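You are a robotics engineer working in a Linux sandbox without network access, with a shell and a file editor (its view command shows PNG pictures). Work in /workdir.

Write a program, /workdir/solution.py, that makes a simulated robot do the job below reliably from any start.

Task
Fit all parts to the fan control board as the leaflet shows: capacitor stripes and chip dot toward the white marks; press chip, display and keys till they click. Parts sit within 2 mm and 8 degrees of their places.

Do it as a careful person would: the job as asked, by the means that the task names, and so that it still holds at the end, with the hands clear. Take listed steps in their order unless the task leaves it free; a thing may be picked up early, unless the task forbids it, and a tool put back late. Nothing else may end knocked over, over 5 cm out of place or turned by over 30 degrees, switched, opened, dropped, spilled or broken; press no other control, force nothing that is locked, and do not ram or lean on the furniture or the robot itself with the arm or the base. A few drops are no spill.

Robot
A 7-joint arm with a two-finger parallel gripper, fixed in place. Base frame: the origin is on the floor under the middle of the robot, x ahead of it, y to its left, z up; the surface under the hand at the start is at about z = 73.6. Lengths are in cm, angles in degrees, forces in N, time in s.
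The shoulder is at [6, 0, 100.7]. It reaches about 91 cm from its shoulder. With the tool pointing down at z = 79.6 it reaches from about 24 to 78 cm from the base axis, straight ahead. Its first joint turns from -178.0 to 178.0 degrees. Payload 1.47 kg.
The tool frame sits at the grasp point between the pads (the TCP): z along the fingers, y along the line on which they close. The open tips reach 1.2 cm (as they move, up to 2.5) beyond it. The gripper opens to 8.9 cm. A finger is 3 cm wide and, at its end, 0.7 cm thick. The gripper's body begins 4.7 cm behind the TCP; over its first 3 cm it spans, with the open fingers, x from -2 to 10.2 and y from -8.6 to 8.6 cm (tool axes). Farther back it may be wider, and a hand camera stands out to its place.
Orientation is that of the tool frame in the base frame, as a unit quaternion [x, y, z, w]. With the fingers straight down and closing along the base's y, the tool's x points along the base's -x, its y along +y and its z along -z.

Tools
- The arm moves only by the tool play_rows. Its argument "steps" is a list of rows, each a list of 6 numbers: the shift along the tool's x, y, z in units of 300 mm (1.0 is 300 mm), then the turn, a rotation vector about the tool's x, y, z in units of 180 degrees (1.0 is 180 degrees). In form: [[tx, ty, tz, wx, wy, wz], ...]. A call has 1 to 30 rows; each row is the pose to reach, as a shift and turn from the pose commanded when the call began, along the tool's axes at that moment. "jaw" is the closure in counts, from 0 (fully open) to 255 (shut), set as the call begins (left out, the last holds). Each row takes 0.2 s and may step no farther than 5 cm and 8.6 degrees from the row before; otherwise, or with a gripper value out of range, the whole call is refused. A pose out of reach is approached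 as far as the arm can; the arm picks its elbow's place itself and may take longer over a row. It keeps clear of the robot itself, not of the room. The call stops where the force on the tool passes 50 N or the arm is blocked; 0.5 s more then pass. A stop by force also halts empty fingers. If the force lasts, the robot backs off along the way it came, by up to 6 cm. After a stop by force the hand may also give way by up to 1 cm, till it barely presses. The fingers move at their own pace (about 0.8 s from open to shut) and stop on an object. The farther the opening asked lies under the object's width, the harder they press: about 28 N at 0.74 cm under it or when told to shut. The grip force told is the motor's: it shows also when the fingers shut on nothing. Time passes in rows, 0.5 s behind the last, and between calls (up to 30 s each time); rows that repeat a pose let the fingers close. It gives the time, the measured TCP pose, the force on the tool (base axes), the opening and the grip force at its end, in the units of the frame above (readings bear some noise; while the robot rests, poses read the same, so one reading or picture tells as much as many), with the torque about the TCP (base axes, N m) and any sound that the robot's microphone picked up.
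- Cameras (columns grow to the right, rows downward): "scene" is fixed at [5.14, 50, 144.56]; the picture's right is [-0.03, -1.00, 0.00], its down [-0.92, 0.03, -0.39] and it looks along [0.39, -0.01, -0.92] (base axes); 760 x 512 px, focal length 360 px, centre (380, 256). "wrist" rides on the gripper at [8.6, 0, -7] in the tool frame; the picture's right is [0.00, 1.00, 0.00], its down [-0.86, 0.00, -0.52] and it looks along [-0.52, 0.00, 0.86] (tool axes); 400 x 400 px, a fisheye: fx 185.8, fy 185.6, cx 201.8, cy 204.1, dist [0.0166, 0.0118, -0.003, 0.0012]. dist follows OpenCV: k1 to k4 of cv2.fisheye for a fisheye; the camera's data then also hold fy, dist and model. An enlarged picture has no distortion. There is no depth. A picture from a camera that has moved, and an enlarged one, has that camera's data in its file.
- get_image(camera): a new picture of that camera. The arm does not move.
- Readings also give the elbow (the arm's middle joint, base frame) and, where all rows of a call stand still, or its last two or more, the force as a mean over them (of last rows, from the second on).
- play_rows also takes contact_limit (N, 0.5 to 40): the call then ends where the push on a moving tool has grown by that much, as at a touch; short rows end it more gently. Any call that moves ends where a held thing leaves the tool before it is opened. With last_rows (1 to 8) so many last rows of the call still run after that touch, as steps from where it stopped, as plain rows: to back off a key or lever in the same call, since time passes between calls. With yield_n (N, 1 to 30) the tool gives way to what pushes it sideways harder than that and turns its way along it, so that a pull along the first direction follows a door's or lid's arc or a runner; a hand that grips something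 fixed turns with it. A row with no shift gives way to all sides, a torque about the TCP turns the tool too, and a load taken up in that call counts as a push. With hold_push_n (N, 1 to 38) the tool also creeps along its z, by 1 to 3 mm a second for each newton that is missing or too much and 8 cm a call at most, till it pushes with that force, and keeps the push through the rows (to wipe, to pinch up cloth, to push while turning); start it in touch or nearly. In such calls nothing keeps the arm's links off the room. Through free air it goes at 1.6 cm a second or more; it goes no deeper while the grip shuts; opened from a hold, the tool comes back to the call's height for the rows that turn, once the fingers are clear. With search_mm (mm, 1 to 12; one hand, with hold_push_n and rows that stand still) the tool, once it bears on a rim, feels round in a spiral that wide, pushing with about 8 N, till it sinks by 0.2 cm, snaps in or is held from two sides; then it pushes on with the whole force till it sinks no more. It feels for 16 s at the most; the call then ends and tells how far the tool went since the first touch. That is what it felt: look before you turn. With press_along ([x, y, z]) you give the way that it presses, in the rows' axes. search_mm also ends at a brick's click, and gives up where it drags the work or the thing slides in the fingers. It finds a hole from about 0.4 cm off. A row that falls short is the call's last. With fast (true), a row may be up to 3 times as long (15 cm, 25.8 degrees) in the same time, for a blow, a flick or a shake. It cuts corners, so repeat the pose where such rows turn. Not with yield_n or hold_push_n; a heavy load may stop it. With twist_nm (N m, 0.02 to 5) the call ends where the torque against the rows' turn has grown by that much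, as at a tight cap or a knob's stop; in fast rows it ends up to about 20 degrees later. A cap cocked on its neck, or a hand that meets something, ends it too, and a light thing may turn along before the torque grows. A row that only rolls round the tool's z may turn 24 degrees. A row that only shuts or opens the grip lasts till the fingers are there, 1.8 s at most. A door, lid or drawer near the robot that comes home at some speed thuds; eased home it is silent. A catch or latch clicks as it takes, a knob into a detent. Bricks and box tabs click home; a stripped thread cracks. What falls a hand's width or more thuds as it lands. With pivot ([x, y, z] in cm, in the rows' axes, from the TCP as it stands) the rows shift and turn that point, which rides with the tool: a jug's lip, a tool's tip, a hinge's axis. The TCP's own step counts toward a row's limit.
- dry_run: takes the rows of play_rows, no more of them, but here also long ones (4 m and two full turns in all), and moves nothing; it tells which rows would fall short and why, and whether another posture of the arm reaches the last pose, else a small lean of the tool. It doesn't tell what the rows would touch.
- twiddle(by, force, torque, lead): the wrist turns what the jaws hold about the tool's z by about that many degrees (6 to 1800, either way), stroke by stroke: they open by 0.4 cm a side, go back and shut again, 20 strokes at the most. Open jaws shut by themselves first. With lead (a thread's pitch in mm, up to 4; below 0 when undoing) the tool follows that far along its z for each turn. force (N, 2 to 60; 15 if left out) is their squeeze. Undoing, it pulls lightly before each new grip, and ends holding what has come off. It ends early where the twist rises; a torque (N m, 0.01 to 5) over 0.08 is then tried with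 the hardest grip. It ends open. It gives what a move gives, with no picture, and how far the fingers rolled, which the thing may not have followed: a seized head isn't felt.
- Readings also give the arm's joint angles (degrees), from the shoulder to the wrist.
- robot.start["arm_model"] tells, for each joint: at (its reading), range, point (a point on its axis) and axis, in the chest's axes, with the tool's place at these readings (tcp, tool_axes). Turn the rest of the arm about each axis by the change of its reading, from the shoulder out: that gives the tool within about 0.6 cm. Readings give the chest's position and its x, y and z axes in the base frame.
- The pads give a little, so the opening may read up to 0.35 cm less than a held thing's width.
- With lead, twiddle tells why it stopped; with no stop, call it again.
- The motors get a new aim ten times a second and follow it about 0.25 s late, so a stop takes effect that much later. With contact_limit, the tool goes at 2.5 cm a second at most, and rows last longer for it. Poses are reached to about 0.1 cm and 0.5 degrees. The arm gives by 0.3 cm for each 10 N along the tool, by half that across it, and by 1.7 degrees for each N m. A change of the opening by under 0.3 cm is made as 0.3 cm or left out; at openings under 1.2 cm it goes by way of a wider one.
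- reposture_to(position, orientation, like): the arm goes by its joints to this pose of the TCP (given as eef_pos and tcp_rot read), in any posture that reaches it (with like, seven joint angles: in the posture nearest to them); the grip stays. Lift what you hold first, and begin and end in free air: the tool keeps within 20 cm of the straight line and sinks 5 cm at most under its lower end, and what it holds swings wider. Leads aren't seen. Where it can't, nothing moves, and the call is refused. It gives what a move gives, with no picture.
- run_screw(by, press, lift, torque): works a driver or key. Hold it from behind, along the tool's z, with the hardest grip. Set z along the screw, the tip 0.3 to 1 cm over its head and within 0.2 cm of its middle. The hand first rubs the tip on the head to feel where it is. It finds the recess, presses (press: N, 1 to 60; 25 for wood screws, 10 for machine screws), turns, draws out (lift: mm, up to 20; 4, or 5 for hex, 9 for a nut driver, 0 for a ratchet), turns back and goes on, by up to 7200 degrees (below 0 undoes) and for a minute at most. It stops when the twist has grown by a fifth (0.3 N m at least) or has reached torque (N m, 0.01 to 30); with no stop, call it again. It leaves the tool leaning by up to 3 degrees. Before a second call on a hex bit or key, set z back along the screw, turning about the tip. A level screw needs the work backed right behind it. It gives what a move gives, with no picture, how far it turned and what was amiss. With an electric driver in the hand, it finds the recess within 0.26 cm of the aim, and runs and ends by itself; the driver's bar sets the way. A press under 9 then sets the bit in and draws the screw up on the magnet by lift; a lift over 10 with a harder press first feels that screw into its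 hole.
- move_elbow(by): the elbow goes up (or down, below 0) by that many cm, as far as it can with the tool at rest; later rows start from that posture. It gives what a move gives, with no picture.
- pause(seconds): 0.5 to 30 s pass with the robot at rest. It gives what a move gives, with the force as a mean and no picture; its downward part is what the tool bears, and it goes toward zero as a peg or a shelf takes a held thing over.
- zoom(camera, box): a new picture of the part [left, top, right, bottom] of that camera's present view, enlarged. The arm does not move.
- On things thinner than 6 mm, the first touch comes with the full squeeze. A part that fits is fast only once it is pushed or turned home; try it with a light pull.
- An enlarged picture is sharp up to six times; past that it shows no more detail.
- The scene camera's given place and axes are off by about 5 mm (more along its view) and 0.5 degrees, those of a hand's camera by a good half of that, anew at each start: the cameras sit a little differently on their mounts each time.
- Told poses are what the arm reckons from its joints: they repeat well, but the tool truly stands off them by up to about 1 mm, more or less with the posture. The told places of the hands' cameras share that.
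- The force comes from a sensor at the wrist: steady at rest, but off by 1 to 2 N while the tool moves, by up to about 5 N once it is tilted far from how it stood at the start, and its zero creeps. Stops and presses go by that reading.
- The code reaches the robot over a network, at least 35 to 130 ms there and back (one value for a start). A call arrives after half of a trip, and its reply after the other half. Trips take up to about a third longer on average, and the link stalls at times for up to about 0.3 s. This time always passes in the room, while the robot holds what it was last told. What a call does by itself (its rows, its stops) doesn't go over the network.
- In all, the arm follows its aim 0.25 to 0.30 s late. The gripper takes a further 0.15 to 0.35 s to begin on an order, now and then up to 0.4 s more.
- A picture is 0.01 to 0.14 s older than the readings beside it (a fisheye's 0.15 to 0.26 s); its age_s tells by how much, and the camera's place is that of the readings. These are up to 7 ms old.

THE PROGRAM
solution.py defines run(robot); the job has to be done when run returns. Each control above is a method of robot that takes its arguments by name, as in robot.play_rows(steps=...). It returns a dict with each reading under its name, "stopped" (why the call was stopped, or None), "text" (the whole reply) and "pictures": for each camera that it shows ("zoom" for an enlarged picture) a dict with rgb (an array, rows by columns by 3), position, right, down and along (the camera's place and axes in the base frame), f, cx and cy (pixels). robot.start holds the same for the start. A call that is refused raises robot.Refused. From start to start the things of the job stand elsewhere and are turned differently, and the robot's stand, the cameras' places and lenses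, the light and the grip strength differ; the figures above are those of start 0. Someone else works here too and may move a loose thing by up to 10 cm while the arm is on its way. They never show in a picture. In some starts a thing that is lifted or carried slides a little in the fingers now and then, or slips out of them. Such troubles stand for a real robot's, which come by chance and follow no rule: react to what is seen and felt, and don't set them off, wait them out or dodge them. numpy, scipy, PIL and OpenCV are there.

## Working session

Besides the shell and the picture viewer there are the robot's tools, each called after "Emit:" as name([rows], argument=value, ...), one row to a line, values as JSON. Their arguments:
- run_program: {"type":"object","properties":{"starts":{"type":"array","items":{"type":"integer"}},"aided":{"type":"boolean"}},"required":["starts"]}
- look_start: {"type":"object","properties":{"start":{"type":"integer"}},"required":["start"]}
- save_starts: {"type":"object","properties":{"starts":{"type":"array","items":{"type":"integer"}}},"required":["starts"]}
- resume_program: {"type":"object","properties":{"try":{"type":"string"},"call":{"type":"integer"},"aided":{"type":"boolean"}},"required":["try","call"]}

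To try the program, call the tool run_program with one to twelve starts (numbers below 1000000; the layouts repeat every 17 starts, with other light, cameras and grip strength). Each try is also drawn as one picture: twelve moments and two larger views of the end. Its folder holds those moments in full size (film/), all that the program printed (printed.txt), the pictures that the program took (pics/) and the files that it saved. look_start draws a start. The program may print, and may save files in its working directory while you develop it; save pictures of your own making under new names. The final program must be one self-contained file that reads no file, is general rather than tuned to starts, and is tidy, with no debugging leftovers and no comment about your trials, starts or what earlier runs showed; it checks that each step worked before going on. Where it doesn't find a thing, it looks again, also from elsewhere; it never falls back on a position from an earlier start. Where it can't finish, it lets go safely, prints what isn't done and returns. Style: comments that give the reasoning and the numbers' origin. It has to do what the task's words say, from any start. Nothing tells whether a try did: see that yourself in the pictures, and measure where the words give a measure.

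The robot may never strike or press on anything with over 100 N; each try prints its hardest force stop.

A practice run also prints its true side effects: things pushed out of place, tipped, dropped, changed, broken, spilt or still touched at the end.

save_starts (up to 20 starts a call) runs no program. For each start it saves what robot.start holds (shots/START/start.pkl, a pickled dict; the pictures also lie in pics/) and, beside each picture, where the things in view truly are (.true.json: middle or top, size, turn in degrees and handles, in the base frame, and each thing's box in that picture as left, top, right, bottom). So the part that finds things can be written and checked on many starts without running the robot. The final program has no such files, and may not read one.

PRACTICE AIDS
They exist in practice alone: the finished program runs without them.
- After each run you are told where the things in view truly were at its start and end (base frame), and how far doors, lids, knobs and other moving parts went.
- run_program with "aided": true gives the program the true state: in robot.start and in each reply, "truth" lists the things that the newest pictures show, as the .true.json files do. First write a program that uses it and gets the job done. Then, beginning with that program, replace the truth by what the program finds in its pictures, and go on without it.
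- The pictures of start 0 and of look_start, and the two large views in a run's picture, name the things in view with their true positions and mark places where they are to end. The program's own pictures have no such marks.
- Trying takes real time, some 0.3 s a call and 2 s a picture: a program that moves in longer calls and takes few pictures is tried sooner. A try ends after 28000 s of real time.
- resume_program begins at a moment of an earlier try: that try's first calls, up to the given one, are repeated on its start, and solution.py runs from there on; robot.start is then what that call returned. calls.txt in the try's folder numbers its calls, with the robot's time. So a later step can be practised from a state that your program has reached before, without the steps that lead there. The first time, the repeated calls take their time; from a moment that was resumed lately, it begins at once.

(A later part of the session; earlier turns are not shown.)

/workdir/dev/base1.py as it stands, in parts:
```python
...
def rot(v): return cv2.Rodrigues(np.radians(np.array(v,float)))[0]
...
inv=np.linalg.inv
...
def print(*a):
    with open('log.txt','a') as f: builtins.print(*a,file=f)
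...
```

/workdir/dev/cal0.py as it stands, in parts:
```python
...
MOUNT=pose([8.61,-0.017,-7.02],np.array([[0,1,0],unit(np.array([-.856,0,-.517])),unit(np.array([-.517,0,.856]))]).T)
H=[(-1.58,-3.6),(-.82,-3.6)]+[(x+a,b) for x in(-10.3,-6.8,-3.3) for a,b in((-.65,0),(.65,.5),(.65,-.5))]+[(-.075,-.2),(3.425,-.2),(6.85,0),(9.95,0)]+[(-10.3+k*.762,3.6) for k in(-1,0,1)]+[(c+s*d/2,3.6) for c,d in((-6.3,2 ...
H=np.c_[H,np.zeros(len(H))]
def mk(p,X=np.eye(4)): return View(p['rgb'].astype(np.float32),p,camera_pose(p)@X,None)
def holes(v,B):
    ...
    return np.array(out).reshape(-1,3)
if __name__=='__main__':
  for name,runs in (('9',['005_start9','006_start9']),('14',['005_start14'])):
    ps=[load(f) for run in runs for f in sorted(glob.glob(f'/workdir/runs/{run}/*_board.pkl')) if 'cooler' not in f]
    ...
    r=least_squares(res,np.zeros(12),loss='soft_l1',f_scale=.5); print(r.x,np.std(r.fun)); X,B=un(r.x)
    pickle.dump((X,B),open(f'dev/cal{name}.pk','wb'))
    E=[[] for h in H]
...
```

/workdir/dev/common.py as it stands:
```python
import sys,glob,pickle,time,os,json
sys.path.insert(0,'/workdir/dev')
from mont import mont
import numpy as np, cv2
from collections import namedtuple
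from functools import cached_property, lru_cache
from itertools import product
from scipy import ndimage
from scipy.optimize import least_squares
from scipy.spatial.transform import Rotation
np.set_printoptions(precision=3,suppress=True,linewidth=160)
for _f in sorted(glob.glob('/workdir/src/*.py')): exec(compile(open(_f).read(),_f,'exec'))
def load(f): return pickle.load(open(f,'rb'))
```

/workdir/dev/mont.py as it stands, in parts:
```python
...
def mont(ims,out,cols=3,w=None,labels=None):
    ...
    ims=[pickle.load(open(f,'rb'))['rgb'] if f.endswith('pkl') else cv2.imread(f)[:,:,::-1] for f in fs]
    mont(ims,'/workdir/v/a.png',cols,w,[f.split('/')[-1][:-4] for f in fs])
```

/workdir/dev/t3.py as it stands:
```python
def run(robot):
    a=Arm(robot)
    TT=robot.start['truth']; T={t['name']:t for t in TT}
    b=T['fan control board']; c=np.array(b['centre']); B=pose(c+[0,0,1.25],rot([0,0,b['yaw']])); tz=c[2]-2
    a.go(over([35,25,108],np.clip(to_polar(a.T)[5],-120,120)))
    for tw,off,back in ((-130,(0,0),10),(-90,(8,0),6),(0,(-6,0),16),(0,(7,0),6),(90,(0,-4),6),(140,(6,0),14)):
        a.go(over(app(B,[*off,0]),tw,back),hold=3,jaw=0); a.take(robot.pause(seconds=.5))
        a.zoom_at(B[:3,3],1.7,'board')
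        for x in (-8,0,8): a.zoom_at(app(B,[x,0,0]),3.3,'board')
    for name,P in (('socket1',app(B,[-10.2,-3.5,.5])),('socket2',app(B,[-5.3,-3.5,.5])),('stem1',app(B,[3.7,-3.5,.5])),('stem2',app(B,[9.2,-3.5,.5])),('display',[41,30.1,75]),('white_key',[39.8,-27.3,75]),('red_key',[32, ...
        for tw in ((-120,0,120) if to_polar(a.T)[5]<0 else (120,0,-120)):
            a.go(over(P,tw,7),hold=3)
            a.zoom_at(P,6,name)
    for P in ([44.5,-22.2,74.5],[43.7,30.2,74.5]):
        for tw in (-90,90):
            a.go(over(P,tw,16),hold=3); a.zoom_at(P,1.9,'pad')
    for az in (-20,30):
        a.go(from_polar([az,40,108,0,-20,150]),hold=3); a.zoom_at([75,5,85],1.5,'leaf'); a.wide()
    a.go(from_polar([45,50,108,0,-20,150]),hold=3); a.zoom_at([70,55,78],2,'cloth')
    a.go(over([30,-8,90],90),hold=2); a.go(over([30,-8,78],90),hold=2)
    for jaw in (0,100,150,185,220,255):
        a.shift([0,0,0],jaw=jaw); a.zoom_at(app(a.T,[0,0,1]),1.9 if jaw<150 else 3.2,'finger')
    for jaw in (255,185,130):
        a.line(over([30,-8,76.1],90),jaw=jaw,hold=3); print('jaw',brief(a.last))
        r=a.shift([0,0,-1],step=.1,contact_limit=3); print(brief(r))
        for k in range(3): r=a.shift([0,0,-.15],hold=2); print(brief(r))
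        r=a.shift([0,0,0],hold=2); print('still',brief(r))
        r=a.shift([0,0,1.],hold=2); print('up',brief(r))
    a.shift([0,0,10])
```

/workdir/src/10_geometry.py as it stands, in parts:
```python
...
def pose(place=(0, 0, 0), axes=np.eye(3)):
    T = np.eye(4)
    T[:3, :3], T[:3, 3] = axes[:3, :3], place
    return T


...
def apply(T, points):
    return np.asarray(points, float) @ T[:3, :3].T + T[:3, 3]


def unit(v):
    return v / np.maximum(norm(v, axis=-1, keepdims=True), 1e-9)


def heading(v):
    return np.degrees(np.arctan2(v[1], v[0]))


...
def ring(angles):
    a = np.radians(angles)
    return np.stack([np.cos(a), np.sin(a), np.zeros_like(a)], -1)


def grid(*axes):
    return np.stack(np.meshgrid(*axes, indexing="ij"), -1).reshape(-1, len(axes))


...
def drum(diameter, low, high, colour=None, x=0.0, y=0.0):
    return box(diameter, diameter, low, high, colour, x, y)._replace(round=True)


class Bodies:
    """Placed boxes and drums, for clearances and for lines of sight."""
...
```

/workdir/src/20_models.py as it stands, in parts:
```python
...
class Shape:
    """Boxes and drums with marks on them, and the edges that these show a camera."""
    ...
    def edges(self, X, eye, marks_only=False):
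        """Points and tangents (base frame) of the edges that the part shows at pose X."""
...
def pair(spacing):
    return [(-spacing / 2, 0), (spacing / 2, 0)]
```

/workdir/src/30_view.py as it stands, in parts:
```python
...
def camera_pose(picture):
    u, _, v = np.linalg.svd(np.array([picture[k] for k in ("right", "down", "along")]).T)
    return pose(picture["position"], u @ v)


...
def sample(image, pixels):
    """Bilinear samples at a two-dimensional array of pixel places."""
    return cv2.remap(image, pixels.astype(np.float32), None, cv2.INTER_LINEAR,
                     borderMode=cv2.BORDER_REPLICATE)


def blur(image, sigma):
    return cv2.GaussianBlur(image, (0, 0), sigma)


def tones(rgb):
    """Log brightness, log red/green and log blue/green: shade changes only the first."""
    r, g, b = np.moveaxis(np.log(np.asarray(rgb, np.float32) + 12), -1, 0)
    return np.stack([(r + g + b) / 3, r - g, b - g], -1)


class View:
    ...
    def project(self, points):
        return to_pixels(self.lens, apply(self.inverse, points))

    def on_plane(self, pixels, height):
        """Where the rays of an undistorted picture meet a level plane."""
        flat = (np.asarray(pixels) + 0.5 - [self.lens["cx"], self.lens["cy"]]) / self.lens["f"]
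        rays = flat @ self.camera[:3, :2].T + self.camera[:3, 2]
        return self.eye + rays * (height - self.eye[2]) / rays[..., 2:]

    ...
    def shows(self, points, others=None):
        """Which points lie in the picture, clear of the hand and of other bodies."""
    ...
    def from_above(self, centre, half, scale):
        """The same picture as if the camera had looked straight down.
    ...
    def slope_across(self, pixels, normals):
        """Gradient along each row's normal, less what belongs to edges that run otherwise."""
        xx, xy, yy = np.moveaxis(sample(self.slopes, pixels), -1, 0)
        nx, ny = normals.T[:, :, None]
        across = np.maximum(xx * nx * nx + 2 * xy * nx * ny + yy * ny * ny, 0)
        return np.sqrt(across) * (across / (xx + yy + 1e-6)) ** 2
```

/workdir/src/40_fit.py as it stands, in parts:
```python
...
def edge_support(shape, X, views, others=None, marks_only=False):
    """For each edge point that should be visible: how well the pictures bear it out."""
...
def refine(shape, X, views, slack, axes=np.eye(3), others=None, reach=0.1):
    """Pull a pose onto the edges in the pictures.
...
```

```bash
cd /workdir/dev; sed -i "s#open(f'dev/cal#open(f'cal#; s#(('9',\['005_start9','006_start9'\]),#(('9',['005_start9']),('9b',['006_start9']),#" cal0.py; python3 cal0.py;  python3 - <<'E'
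from cal0 import *
X,B=load('cal9.pk')
for f in sorted(glob.glob('../runs/00[567]_start9/*.pkl')):
    p=load(f)
    if 'hand' in f: continue
    v=mk(p,X); P=np.array([[44.4,28,74.5],[44.5,-27.3,74.5],apply(B,[1.28,-.2,0]),[37,-37,73.1]])
    s=v.shows(P)
    if s.any() and ('board' not in f or f[-11] in '5'): print(f[-18:],' '.join(f'{k}{tones(sample(blur(v.rgb,1),v.project(P[k:k+1])[None]))[0,0].round(2)}' for k in range(4) if s[k]))
E
```

```text
[-0.207 -0.314 -0.015 -0.135  0.026  0.464  0.022  0.047  0.051  0.027 -0.039 -0.551] 0.8657952296012922
[(array([6.85, 0.  ]), array([-0.018, -0.   ])), (array([9.95, 0.  ]), array([-0.021,  0.005])), (array([8.825, 3.6  ]), array([0.009, 0.005]))]
[-0.304  0.964 -2.123 -0.136  0.309  0.236  0.033  0.073  2.522  0.048 -0.009 -0.21 ] 0.2477929140868916
[(array([6.85, 0.  ]), array([-0.02,  0.  ])), (array([9.95, 0.  ]), array([-0.016, -0.003])), (array([-5.175,  3.6  ]), array([-0.008, -0.003])), (array([8.825, 3.6  ]), array([ 0.008, -0.   ])), (array([11.575,  3.6  ]), array([ 0.01 , -0.001]))]
[-0.08   0.082  0.118 -0.061  0.124  0.197  0.046 -0.009 -0.02   0.164  0.021  0.162] 0.17804506401747405
[(array([6.85, 0.  ]), array([-0.017, -0.002])), (array([9.95, 0.  ]), array([-0.015, -0.005]))]
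art9/005_board.pkl 0[5.05 0.34 0.17] 2[5.22 0.13 0.03]
art9/015_board.pkl 2[5.   0.1  0.03]
art9/025_board.pkl 1[4.65 0.38 0.09] 2[5.19 0.14 0.01]
038_blue_relay.pkl 0[4.96 0.35 0.16]
039_blue_relay.pkl 0[4.64 0.37 0.12]
040_blue_relay.pkl 0[5.   0.34 0.16]
043_blue_relay.pkl 0[5.   0.33 0.16]
rple_capacitor.pkl 1[4.81 0.36 0.15]
rple_capacitor.pkl 1[4.79 0.38 0.14]
rple_capacitor.pkl 1[4.67 0.37 0.1 ]
5_start9/074_w.pkl 0[5.06 0.21 0.13] 1[4.95 0.22 0.12] 2[ 5.19  0.08 -0.03] 3[ 5.    0.07 -0.28]
_start9/075_ov.pkl 0[5.05 0.33 0.16] 1[4.9  0.36 0.15] 2[ 5.2   0.17 -0.  ] 3[ 4.93  0.18 -0.34]
5_start9/076_w.pkl 0[5.03 0.19 0.13] 1[4.75 0.25 0.11] 2[5.28 0.04 0.02] 3[ 4.92  0.08 -0.32]
_start9/077_ov.pkl 0[5.02 0.33 0.17] 1[4.68 0.38 0.11] 2[5.26 0.15 0.04] 3[ 4.85  0.19 -0.37]
5_start9/078_w.pkl 0[5.11 0.19 0.13] 1[4.68 0.26 0.08] 2[ 4.99  0.16 -0.15] 3[ 4.78  0.11 -0.35]
_start9/079_ov.pkl 0[5.12 0.33 0.17] 1[4.66 0.38 0.09] 2[ 5.03  0.25 -0.11] 3[ 4.73  0.2  -0.44]
5_start9/080_w.pkl 0[5.11 0.19 0.12] 1[4.96 0.22 0.12] 2[ 4.92  0.2  -0.19] 3[ 4.96  0.07 -0.31]
_start9/081_ov.pkl 0[5.05 0.33 0.16] 1[4.88 0.36 0.14] 2[ 4.87  0.32 -0.21] 3[ 4.87  0.19 -0.37]
art9/005_board.pkl 0[5.13 0.32 0.16] 2[5.33 0.12 0.03]
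art9/015_board.pkl 2[5.3  0.09 0.06]
t9/036_display.pkl 0[4.68 0.38 0.13]
t9/038_display.pkl 0[4.98 0.35 0.16]
start9/045_pad.pkl 1[4.95 0.36 0.14] 2[ 3.82  0.15 -0.05]
start9/046_pad.pkl 1[4.99 0.35 0.14] 3[ 5.03  0.17 -0.36]
start9/047_pad.pkl 0[5.06 0.34 0.16]
start9/048_pad.pkl 0[5.12 0.34 0.16] 2[3.96 0.13 0.03]
tart9/000_leaf.pkl 1[4.87 0.35 0.14] 2[5.24 0.11 0.05] 3[ 4.75  0.19 -0.4 ]
7_start9/001_w.pkl 1[4.97 0.22 0.12] 2[ 5.3   0.03 -0.01] 3[ 4.85  0.09 -0.34]
tart9/002_leaf.pkl 0[5.03 0.34 0.17] 1[4.81 0.37 0.13] 2[ 4.78  0.27 -0.16]
7_start9/003_w.pkl 0[5.11 0.2  0.13] 2[ 4.87  0.15 -0.14]
art9/004_cloth.pkl 0[4.97 0.35 0.15]
rt9/005_finger.pkl 3[ 4.9   0.17 -0.34]
rt9/006_finger.pkl 3[ 3.49  0.19 -0.14]
```

```bash
cd /workdir/dev; cat >> cal0.py <<'E'
    for p,u,i in obs:
        d=apply(inv(B),mk(p,X).on_plane(u,B[2,3]))-H[i]
        if name=='9': print(p['q'],np.median(d,0)[:2],d.std(0)[:2], (inv(p['T'])@camera_pose(p)@inv(MOUNT))[:3,3])
E
python3 cal0.py | head -21; cat ../runs/005_start9/calls.txt | sed -n 13,30p | tr '\n' ';'
```

```text
[-0.207 -0.314 -0.015 -0.135  0.026  0.464  0.022  0.047  0.051  0.027 -0.039 -0.551] 0.8657952296012922
[(array([6.85, 0.  ]), array([-0.018, -0.   ])), (array([9.95, 0.  ]), array([-0.021,  0.005])), (array([8.825, 3.6  ]), array([0.009, 0.005]))]
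[15.1, -13.9, -5.6, 149.9, -2.3, 43.8, 131.8] [0.016 0.033] [0.005 0.006] [-0.009 -0.004 -0.014]
[15.1, -13.9, -5.6, 149.9, -2.3, 43.8, 131.8] [0.025 0.057] [0.012 0.014] [-0.014 -0.012 -0.025]
[15.1, -13.9, -5.6, 149.9, -2.3, 43.8, 131.8] [0.028 0.055] [0.007 0.008] [-0.014 -0.012 -0.025]
[22.1, -14.0, -12.4, 149.9, -4.7, 43.6, 94.0] [-0.015  0.023] [0.005 0.004] [ 0.004  0.006 -0.001]
[22.1, -14.0, -12.4, 149.9, -4.7, 43.6, 94.0] [-0.008  0.034] [0.004 0.005] [-0.006  0.005 -0.001]
[22.1, -14.0, -12.4, 149.9, -4.7, 43.6, 94.0] [-0.015  0.045] [0.009 0.006] [-0.006  0.005 -0.001]
[34.2, -14.7, -24.8, 149.6, -8.6, 44.1, 6.2] [0.024 0.013] [0.003 0.002] [ 0.019 -0.     0.025]
[34.2, -14.7, -24.8, 149.6, -8.6, 44.1, 6.2] [0.029 0.009] [0.006 0.004] [0.018 0.009 0.026]
[34.2, -14.7, -24.8, 149.6, -8.6, 44.1, 6.2] [0.018 0.001] [0.009 0.003] [0.018 0.009 0.026]
[18.3, -37.2, -31.1, 180.2, -63.4, 8.5, 39.6] [ 0.032 -0.094] [0.002 0.001] [0.006 0.006 0.008]
[18.3, -37.2, -31.1, 180.2, -63.4, 8.5, 39.6] [ 0.034 -0.088] [0.006 0.002] [0.005 0.007 0.007]
[18.3, -37.2, -31.1, 180.2, -63.4, 8.5, 39.6] [ 0.033 -0.095] [0.002 0.002] [0.005 0.007 0.007]
[75.1, -30.0, -65.2, 147.6, -35.0, 52.0, -63.0] [-0.005 -0.004] [0.002 0.002] [ 0.012 -0.019 -0.004]
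[75.1, -30.0, -65.2, 147.6, -35.0, 52.0, -63.0] [-0.003 -0.008] [0.002 0.002] [ 0.012 -0.019 -0.004]
[75.1, -30.0, -65.2, 147.6, -35.0, 52.0, -63.0] [ 0.001 -0.009] [0.001 0.001] [ 0.013 -0.019 -0.004]
[82.0, -40.3, -70.8, 146.7, -45.6, 58.4, -105.0] [-0.02  -0.001] [0.003 0.002] [ 0.005  0.003 -0.013]
[82.0, -40.3, -70.8, 146.7, -45.6, 58.4, -105.0] [-0.022 -0.   ] [0.002 0.002] [ 0.005  0.002 -0.013]
[82.0, -40.3, -70.8, 146.7, -45.6, 58.4, -105.0] [-0.02  -0.002] [0.002 0.001] [ 0.004  0.001 -0.014]
[-0.304  0.964 -2.123 -0.136  0.309  0.236  0.033  0.073  2.522  0.048 -0.009 -0.21 ] 0.2477929140868916
13 12.9 s play_rows;14 13.0 s zoom;15 13.1 s zoom;16 13.2 s zoom;17 13.3 s zoom;18 15.2 s play_rows;19 15.3 s zoom;20 15.4 s zoom;21 15.5 s zoom;22 15.6 s zoom;23 18.1 s play_rows;24 18.2 s zoom;25 18.3 s zoom;26 18.4 s zoom;27 18.6 s zoom;28 20.9 s play_rows;29 21.0 s zoom;30 21.1 s zoom;
```

```bash
cd /workdir
cd dev; cat > dims.py <<'E'
from cal0 import *
def coarse(shape,views,centre,floor,rests,keep=4,window=1.0):
    S=14; flats=[v.from_above(centre,window+shape.radius*1.5+.5,S) for v in views]; maps=[]
    for f in flats:
        n=f.valid.shape[0]; px=grid(range(n),range(n))[:,::-1].reshape(n,n,2); m=[]
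        for a in ring(np.arange(8)*22.5):
            s=f.slope_across(px,np.tile(a[:2],(n,1))); m.append(blur((s**2/(s**2+(4*f.grain)**2)).astype(np.float32),.7))
        w=round(window*S); maps.append(np.lib.stride_tricks.sliding_window_view(np.array(m),(2*w+1,2*w+1),(1,2)))
    out=[]
    for R,z in rests:
        for yaw in range(0,360,8):
            Q=rot(UP*yaw)@R; X=pose(np.r_[(centre-Q@shape.middle)[:2],floor+z],Q); tot=0;cnt=0
            for f,m in zip(flats,maps):
                P,T=shape.edges(X,f.eye); u=f.project(P); d=f.project(P+.01*T)-u
                k=np.round((heading(d.T)+90)/22.5).astype(int)%8; u=np.clip(np.round(u).astype(int)-w,0,m.shape[1]-1)
                tot=tot+m[k,u[:,1],u[:,0]].sum(0); cnt+=len(k)
            i,j=np.unravel_index(tot.argmax(),tot.shape); out.append((tot.max()/cnt,pose([(j-w)/S,(w-i)/S,0])@X))
    out.sort(key=lambda o:-o[0]); return out[:keep]
def draw(v,shape,X,others=None,k=1,im=None):
    if im is None: im=cv2.resize(np.clip(v.rgb,0,255).astype(np.uint8),None,fx=k,fy=k,interpolation=cv2.INTER_CUBIC)
    P,T=shape.edges(X,v.eye); P=P[v.shows(P,others)]
    for u in v.project(P): cv2.circle(im,tuple(np.round(((u+.5)*k-.5)*16).astype(int).tolist()),10,(0,255,255),-1,cv2.LINE_AA,4)
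    return im
def fins(L,W,Ht,t,web): return [box(t,W,0,Ht,'a',x=k*(L-t)/6) for k in range(-3,4)]+[box(L,web,0,Ht,'a')]
D={
'blue_relay':(lambda L,W,h:Shape('r',[box(L,W,0,h,'b')]),[1.9,1.55,1.55]),
'terminal_strip':(lambda L,W,h,h2,t,d,h3:Shape('t',[box(L,W,0,h,'g')]+[box(t,W,h,h2,'g',x=k*(L-t)/3) for k in(-1.5,-.5,.5,1.5)]+[drum(d,h,h3,None,x=k*.762) for k in(-1,0,1)]),[2.4,1.2,1.0,1.5,.1,.5,1.2]),
'small_purple_capacitor':(lambda d,h,r,s:Shape('p',[drum(d,0,h,'p')],discs=[(0,r)],stripe=s*50,period=360),[1.25,2,.43,.64]),
'tall_brown_capacitor':(lambda d,h,r,s:Shape('p',[drum(d,0,h,'p')],pins=pair(.75),discs=[(0,r)],stripe=s*50,period=360),[1.6,2.6,.56,.64]),
'yellow_filter_capacitor':(lambda L,W,h:Shape('r',[box(L,W,0,h,'b')],pins=pair(2.25)),[2.6,1.1,1.9]),
'grey_motor_capacitor':(lambda L,W,h:Shape('r',[box(L,W,0,h,'b')],pins=pair(2.75)),[3.2,1.4,2.4]),
'finned_board_cooler':(lambda *a:Shape('r',fins(*a),pins=pair(1.8)),[2.3,1.6,2.5,.1,.2]),
'copper_choke':(lambda d,h,f,g,c:Shape('c',[drum(d,0,f,'k'),drum(c,f,h-g,'c'),drum(d,h-g,h,'k')],pins=pair(.75)),[1.5,1.9,.28,.28,1.42]),
'round_buzzer':(lambda d,h,r:Shape('p',[drum(d,0,h,'p')],pins=pair(.76),discs=[(0,r)]),[1.7,1.2,.15]),
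'small_transformer':(lambda a,b,c,L,W,h,l,w,lo,hi:Shape('t',[box(a,b,0,c,'k'),box(L,W,c,h,'g'),box(l,w,lo,hi,'y')]),[2.7,2.6,.4,3.2,1.2,2.8,2.1,2.5,.6,2.3]),
'long_chip':(lambda L,W,h,l,w,h2,x,r:Shape('t',[box(L,W,0,h,'k'),box(l,w,0,h2,None)],discs=[(x,r)]),[3.7,1.35,.5,3.5,1.6,.25,-1.5,.22]),
'display':(lambda L,W,h:Shape('r',[box(L,W,0,h,'b')]),[2.5,1.9,.8]),
'white_key':(lambda d,h:Shape('p',[drum(d,0,h,'p')],period=0),[1.2,1.1]),
'red_key':(lambda d,h:Shape('p',[drum(d,0,h,'p')],period=0),[1.4,1.1]),
}
EX={'display':[41,30.1,75],'white_key':[39.8,-27.3,75],'red_key':[32,-20.3,73.6]}
def groups(name):
    for run,cal in (('005_start9','9'),('005_start14','14'),('006_start9','9')):
        X,B=load(f'/workdir/dev/cal{cal}.pk'); fs=sorted(glob.glob(f'/workdir/runs/{run}/*_{name}.pkl')); tz=B[2,3]-3.28
        for g in range(0,len(fs),3):
            ps=[load(f) for f in fs[g:g+3]]
            if name in EX: t=dict(centre=EX[name],tilt=0)
            else: t=min((t for t in ps[0]['truth'] if t['name']==name.replace('_',' ')),key=lambda t:norm(t['centre'][:2]-ps[0]['T'][:2,3]))
            yield [mk(p,X) for p in ps],t,tz
if __name__=='__main__':
  ims=[]; store={}
  for name in sys.argv[1:] or D:
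    make,x=D[name]; x=np.array(x,float); sh=make(*x); G=[]
    for vs,t,tz in groups(name):
        c=np.array(t['centre'],float); fl=tz
        if t['tilt']==0 and name not in('small_transformer','red_key'): fl=tz+1.4
        if t['tilt']==0: rests=[(np.eye(3),.48 if 'transf' in name else 0)]
        elif t['tilt']==31: rests=[(rot([31,0,0]),.44)]
        else: rests=[(rot([90,0,0])@rot(UP*r),sh.half[1]) for r in (range(0,360,30) if sh.round else [0])]
        oth=Bodies([(pose([c[0],c[1],fl]),[box(20,20,-2,0)])])
        sl=[1,1,.03,.5,.5,20] if t['tilt'] in(0,90) else [1,1,.1,5,5,20]
        Xs=[refine(sh,X,vs,sl,others=oth) for s,X in coarse(sh,vs,c,fl,rests)]
        G.append([vs,max(Xs,key=lambda X:edge_support(sh,X,vs,oth).mean()),oth,sl,fl])
    def ev(x,upd=False):
        sh=make(*x); s=[]
        for g in G:
            if upd:
                g[1]=refine(sh,g[1],g[0],g[3],others=g[2],reach=.06)
                g[5:]=[[refine(sh,g[1],[v],[.02,.02,.005,.1,.1,.2],others=g[2],reach=.04) for v in g[0]]]
            s+=[edge_support(sh,X,[v],g[2]).mean() for v,X in zip(g[0],g[5])]
        return np.mean(s)
    s0=ev(x,True)
    for step in (.1,.05,.05,.03,.03,.02,.02,.01,.01):
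        best=ev(x,True)
        for k in range(len(x)):
            tr=[(ev(x+np.eye(len(x))[k]*d),d) for d in(-2*step,-step,step,2*step) if abs(x[k]+d)>.04]; s,d=max(tr)
            if s>best: best=s; x[k]+=d
    sh=make(*x); print(name,x,round(s0,2),round(ev(x,True),2),'z',[round(float(g[1][2,3]-g[4]),2) for g in G],'yaw',[round(float(heading(g[1][:3,0])),1) for g in G]); store[name]=[(g[1],g[5],g[4]) for g in G]
    for k in (0,1):
        v=G[0][0][k]; im=draw(v,sh,G[0][5][k],G[0][2]); u=np.clip(v.project(apply(G[0][1],sh.middle)).astype(int),140,260); ims.append(im[u[1]-140:u[1]+140,u[0]-140:u[0]+140])
  mont(ims,'/workdir/v/a.png',7 if len(ims)>12 else 4)
  if len(store)>10: pickle.dump(store,open('poses.pk','wb'))
E
time python3 dims.py
```

```text
blue_relay [1.85 1.52 1.53] 0.79 0.89 z [0.17, 0.1, 0.08, 0.11, 0.12, 0.1] yaw [-89.3, -89.1, -89.6, -90.3, -90.1, -91.1]
terminal_strip [2.38 1.17 1.05 1.5  0.11 0.55 1.32] 0.73 0.8 z [0.11, 0.11] yaw [-89.3, -90.9]
small_purple_capacitor [1.2  2.   0.45 0.73] 0.73 0.8 z [0.06, 0.07, 0.09, 0.1] yaw [90.5, -88.0, 89.0, -90.0]
tall_brown_capacitor [1.55 2.59 0.56 0.65] 0.68 0.72 z [0.98, 0.08, 0.91, 0.11] yaw [44.7, 87.2, 19.7, 93.4]
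yellow_filter_capacitor [2.57 1.05 1.88] 0.8 0.87 z [0.65, 0.75] yaw [-60.9, -89.8]
grey_motor_capacitor [3.16 1.33 2.38] 0.72 0.81 z [0.83, 0.8] yaw [132.2, 159.6]
finned_board_cooler [2.29 1.6  2.48 0.11 0.23] 0.78 0.8 z [0.82, 0.92] yaw [30.0, -1.4]
copper_choke [1.45 1.9  0.3  0.3  1.44] 0.7 0.77 z [0.77, 0.83] yaw [-13.3, 83.1]
round_buzzer [ 1.68  1.2  -0.13] 0.69 0.72 z [0.48, 0.48] yaw [95.0, 36.9]
small_transformer [2.97 2.58 0.5  3.18 1.18 2.8  2.02 2.55 0.3  2.29] 0.61 0.74 z [0.6, 0.48] yaw [34.3, 116.9]
long_chip [ 3.67  1.41  0.51  3.57  1.79  0.05 -1.45  0.24] 0.65 0.89 z [0.06, 0.05] yaw [-89.3, -90.9]
display [2.51 1.89 0.81] 0.88 0.89 z [0.14] yaw [90.8]
white_key [1.24 1.08] 0.74 0.83 z [0.05] yaw [-143.2]
red_key [1.49 1.04] 0.63 0.91 z [0.06] yaw [-102.8]
real	0m36.458s
user	0m36.122s
sys	0m0.171s
```

View /workdir/v/a.png

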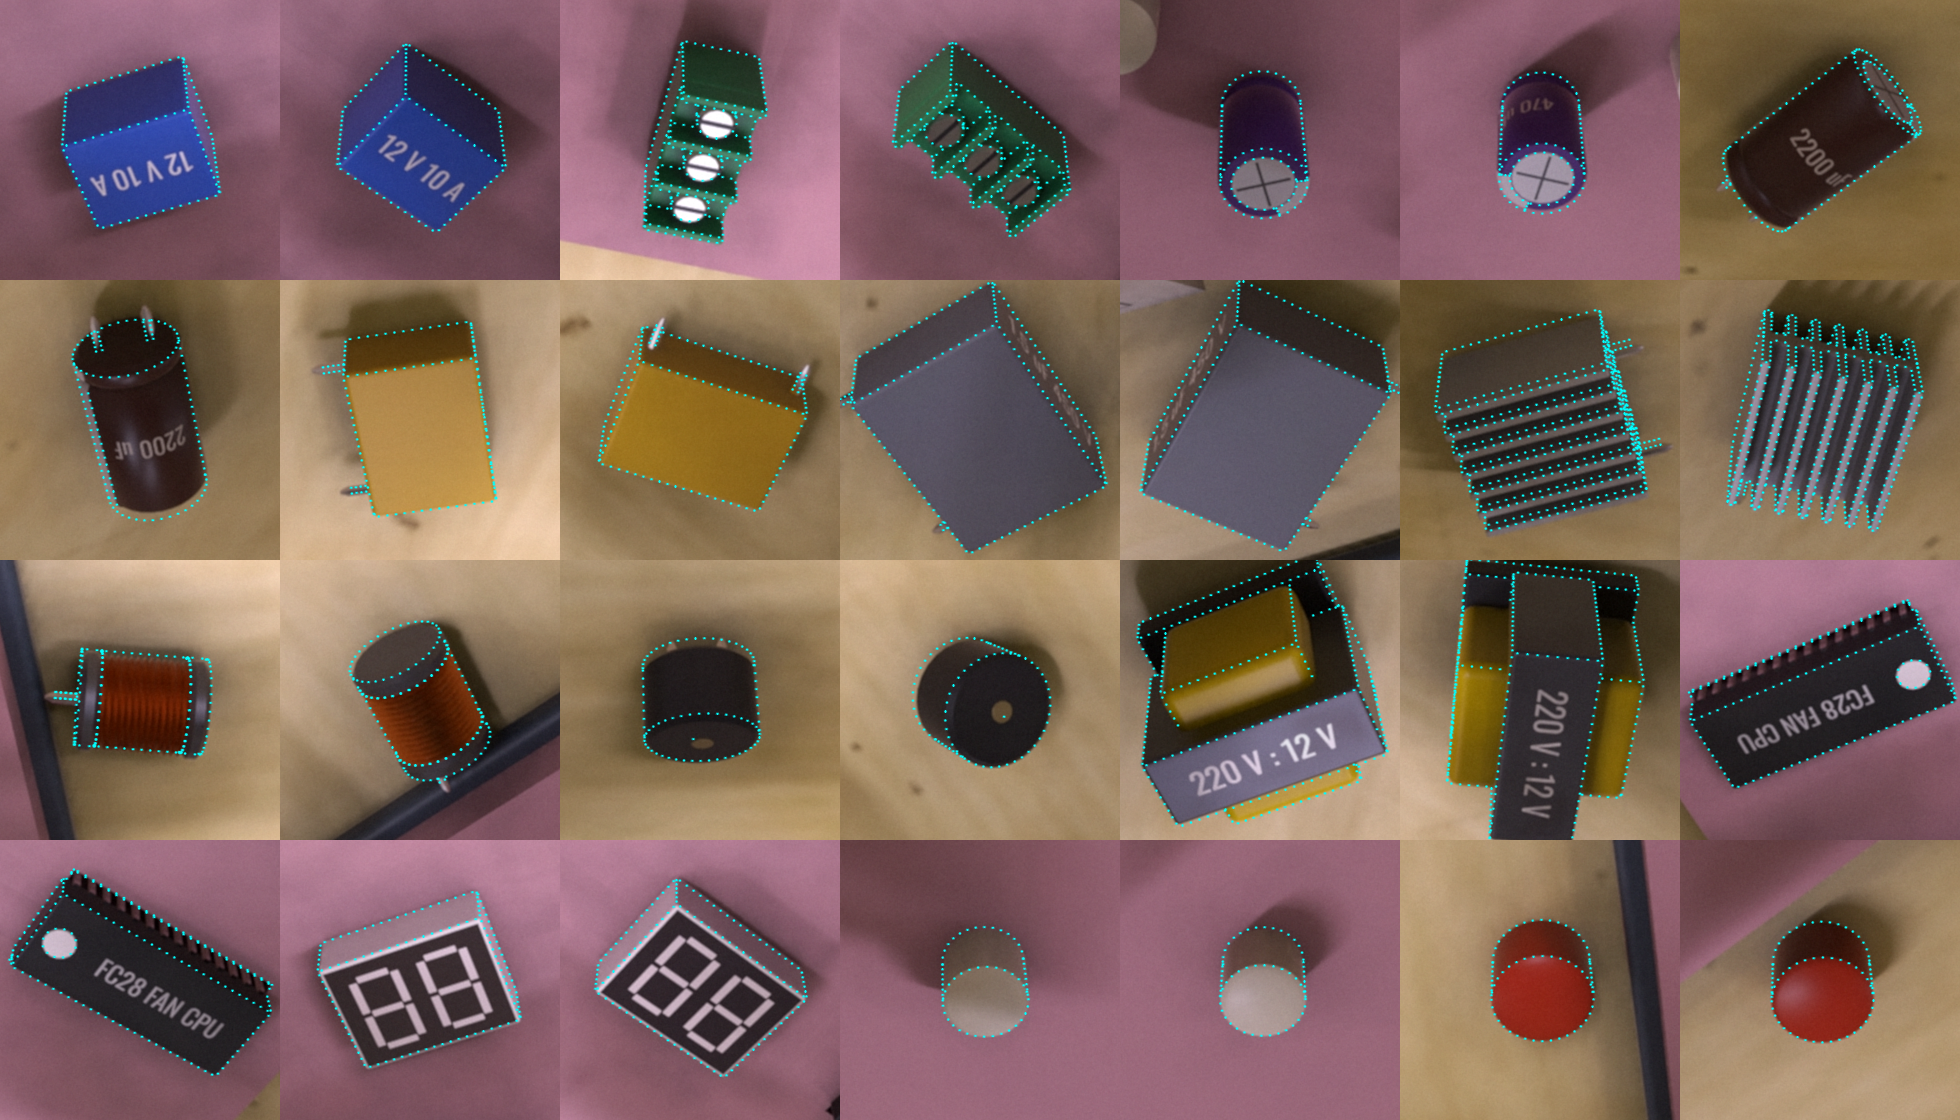

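```bash
cd /workdir/dev; cat > dims2.py <<'E'
from dims import *
X,B=load('cal9b.pk')
def V(pat): return [mk(load(f),X) for f in sorted(glob.glob(f'/workdir/runs/006_start9/*_{pat}.pkl'))]
def local(v):
    h=holes(v,B); d=(h[:,None]-apply(B,H)).reshape(-1,3); d=d[norm(d,axis=1)<.15]
    return pose(np.median(d,0))@B if len(d) else B
ims=[]
def opt(name,make,x,vs,Xs,steps=(.2,.1,.1,.05,.05,.03,.02,.02,.01,.01),show=0):
    x=np.array(x,float); rng=np.random.default_rng(0)
    def ev(x):
        sh=make(*x); return np.concatenate([edge_support(sh,Y,[v]) for v,Y in zip(vs,Xs)]).mean()
    for step in steps:
        best=ev(x)
        for k in range(len(x)):
            s,d=max((ev(x+np.eye(len(x))[k]*d),d) for d in(-2*step,-step,step,2*step))
            if s>best: best=s; x[k]+=d
    print(name,x,round(best,2)); ims.append(draw(vs[show],make(*x),Xs[show])); return x
bs=[v for k,v in enumerate(V('board')) if k%4]; bX=[local(v) for v in bs]
vs=V('socket?'); Xs=[local(v) for v in vs]
opt('s1',lambda x,y,L,W,h:Shape('s',[box(L,W,0,h,'k',x,y)]),[-10.3,-3.6,2.7,2.1,.55],vs+bs[::3],Xs+bX[::3])
opt('s2',lambda x,y,L,W,h:Shape('s',[box(L,W,0,h,'k',x,y)]),[-5.3,-3.6,3.9,2.0,.55],vs+bs[::3],Xs+bX[::3],show=5)
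vs=V('stem?'); Xs=[local(v) for v in vs]
for x0,d in ((2.1,.55),(5.1,.4),(7.8,.4),(10.5,.4)):
    opt('k',lambda x,y,L,h,d,h2:Shape('s',[box(L,L,0,h,'k',x,y),drum(abs(d)+.01,h,h2,'y',x,y)]),[x0,-3.9,1.2,.35,d,.75],vs+bs[1::3]+bs[2::3],Xs+bX[1::3]+bX[2::3],steps=(.08,.05,.05,.03,.02,.02,.01,.01),show=2 if x0<6 else 3)
ims=ims[:3]+ims[5:]
vs=V('board')
opt('holder',lambda W,xi,xo,w,h,L2,W2,h2,sx,sy,d,h3:Shape('s',[box(2*xi,W,-.16,0,'o'),box(L2,W2,-3.2,h2,'a')]+[box(xo-xi,w,h2,h,'k',s*(xo+xi)/2) for s in(-1,1)]+[drum(d,h,h3,'m',s*sx,t*sy) for s in(-1,1) for t in(-1,1)],pitch=.4),[11,12.5,14,11.6,.4,28.4,13.2,-2.8,13.3,4.5,1.1,.8],vs,[B]*24,steps=(.2,.1,.1,.05,.03),show=8)
vs=V('pad')
for c,v in (([44.5,-22.2],vs[:2]),([43.7,30.2],vs[2:])):
    mkp=lambda L,W,l,w,h:Shape('p',[box(L,W,0,h,'k'),box(l,w,h,1.4,'p')],pitch=.5)
    x=[17.2,22.8,16.4,22,.5]; Y=refine(mkp(*x),pose([*c,B[2,3]-3.2],rot(UP*-89)),v,[2,2,.05,.1,.1,5],reach=.6); print(Y[:3,3]-[0,0,B[2,3]-3.2])
    opt('pad',mkp,x,v,[Y]*2,steps=(.2,.1,.05,.03))
ims.pop()
P=load('poses.pk')
for name in ('blue_relay','small_transformer','display','yellow_filter_capacitor','grey_motor_capacitor','tall_brown_capacitor'):
    g=list(groups(name)); k=1 if 'brown' in name else 0; vs=g[k][0]; Xs=P[name][k][1]; h=D[name][0](*D[name][1]).height
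    v,Y=max(zip(vs,Xs),key=lambda a:unit(a[0].eye-a[1][:3,3])@a[1][:3,2]) if name!='display' else (vs[0],Xs[0])
    t=np.linspace(-2,2,401)[:400]; pts=np.c_[grid(-t,t)[:,::-1],np.full(160000,h)]
    im=np.clip(sample(v.rgb,v.project(apply(Y,pts)).reshape(400,400,2))*1.3,0,255).astype(np.uint8)
    for a in range(0,400,50):
        for b in range(0,400,50): cv2.circle(im,(a,b),2,(0,255,0),-1)
    ims.append(im)
mont(ims,'/workdir/v/a.png',4)
E
time python3 dims2.py
```

```text
s1 [-10.3   -3.6    2.61   2.01   0.45] 0.79
s2 [-5.32 -3.6   4.06  2.01  0.45] 0.65
k [ 2.19 -3.6   1.2   0.37  0.5   0.71] 0.69
k [ 5.1  -3.6   1.2   0.37  0.35  0.72] 0.69
k [ 7.8  -3.6   1.19  0.37  0.35  0.72] 0.68
k [10.5  -3.61  1.2   0.37  0.35  0.72] 0.69
holder [10.95 12.48 13.93 11.9   0.14 28.43 13.18 -2.73 13.27  4.5   0.95  0.5 ] 0.79
[ 44.801 -22.222   0.02 ]
pad [17.12 22.36 16.43 21.95  0.37] 0.93
[43.726 30.187  0.011]
pad [17.2  22.8  16.45 21.95  0.43] 0.92
real	0m20.015s
user	0m23.480s
sys	0m0.823s
```

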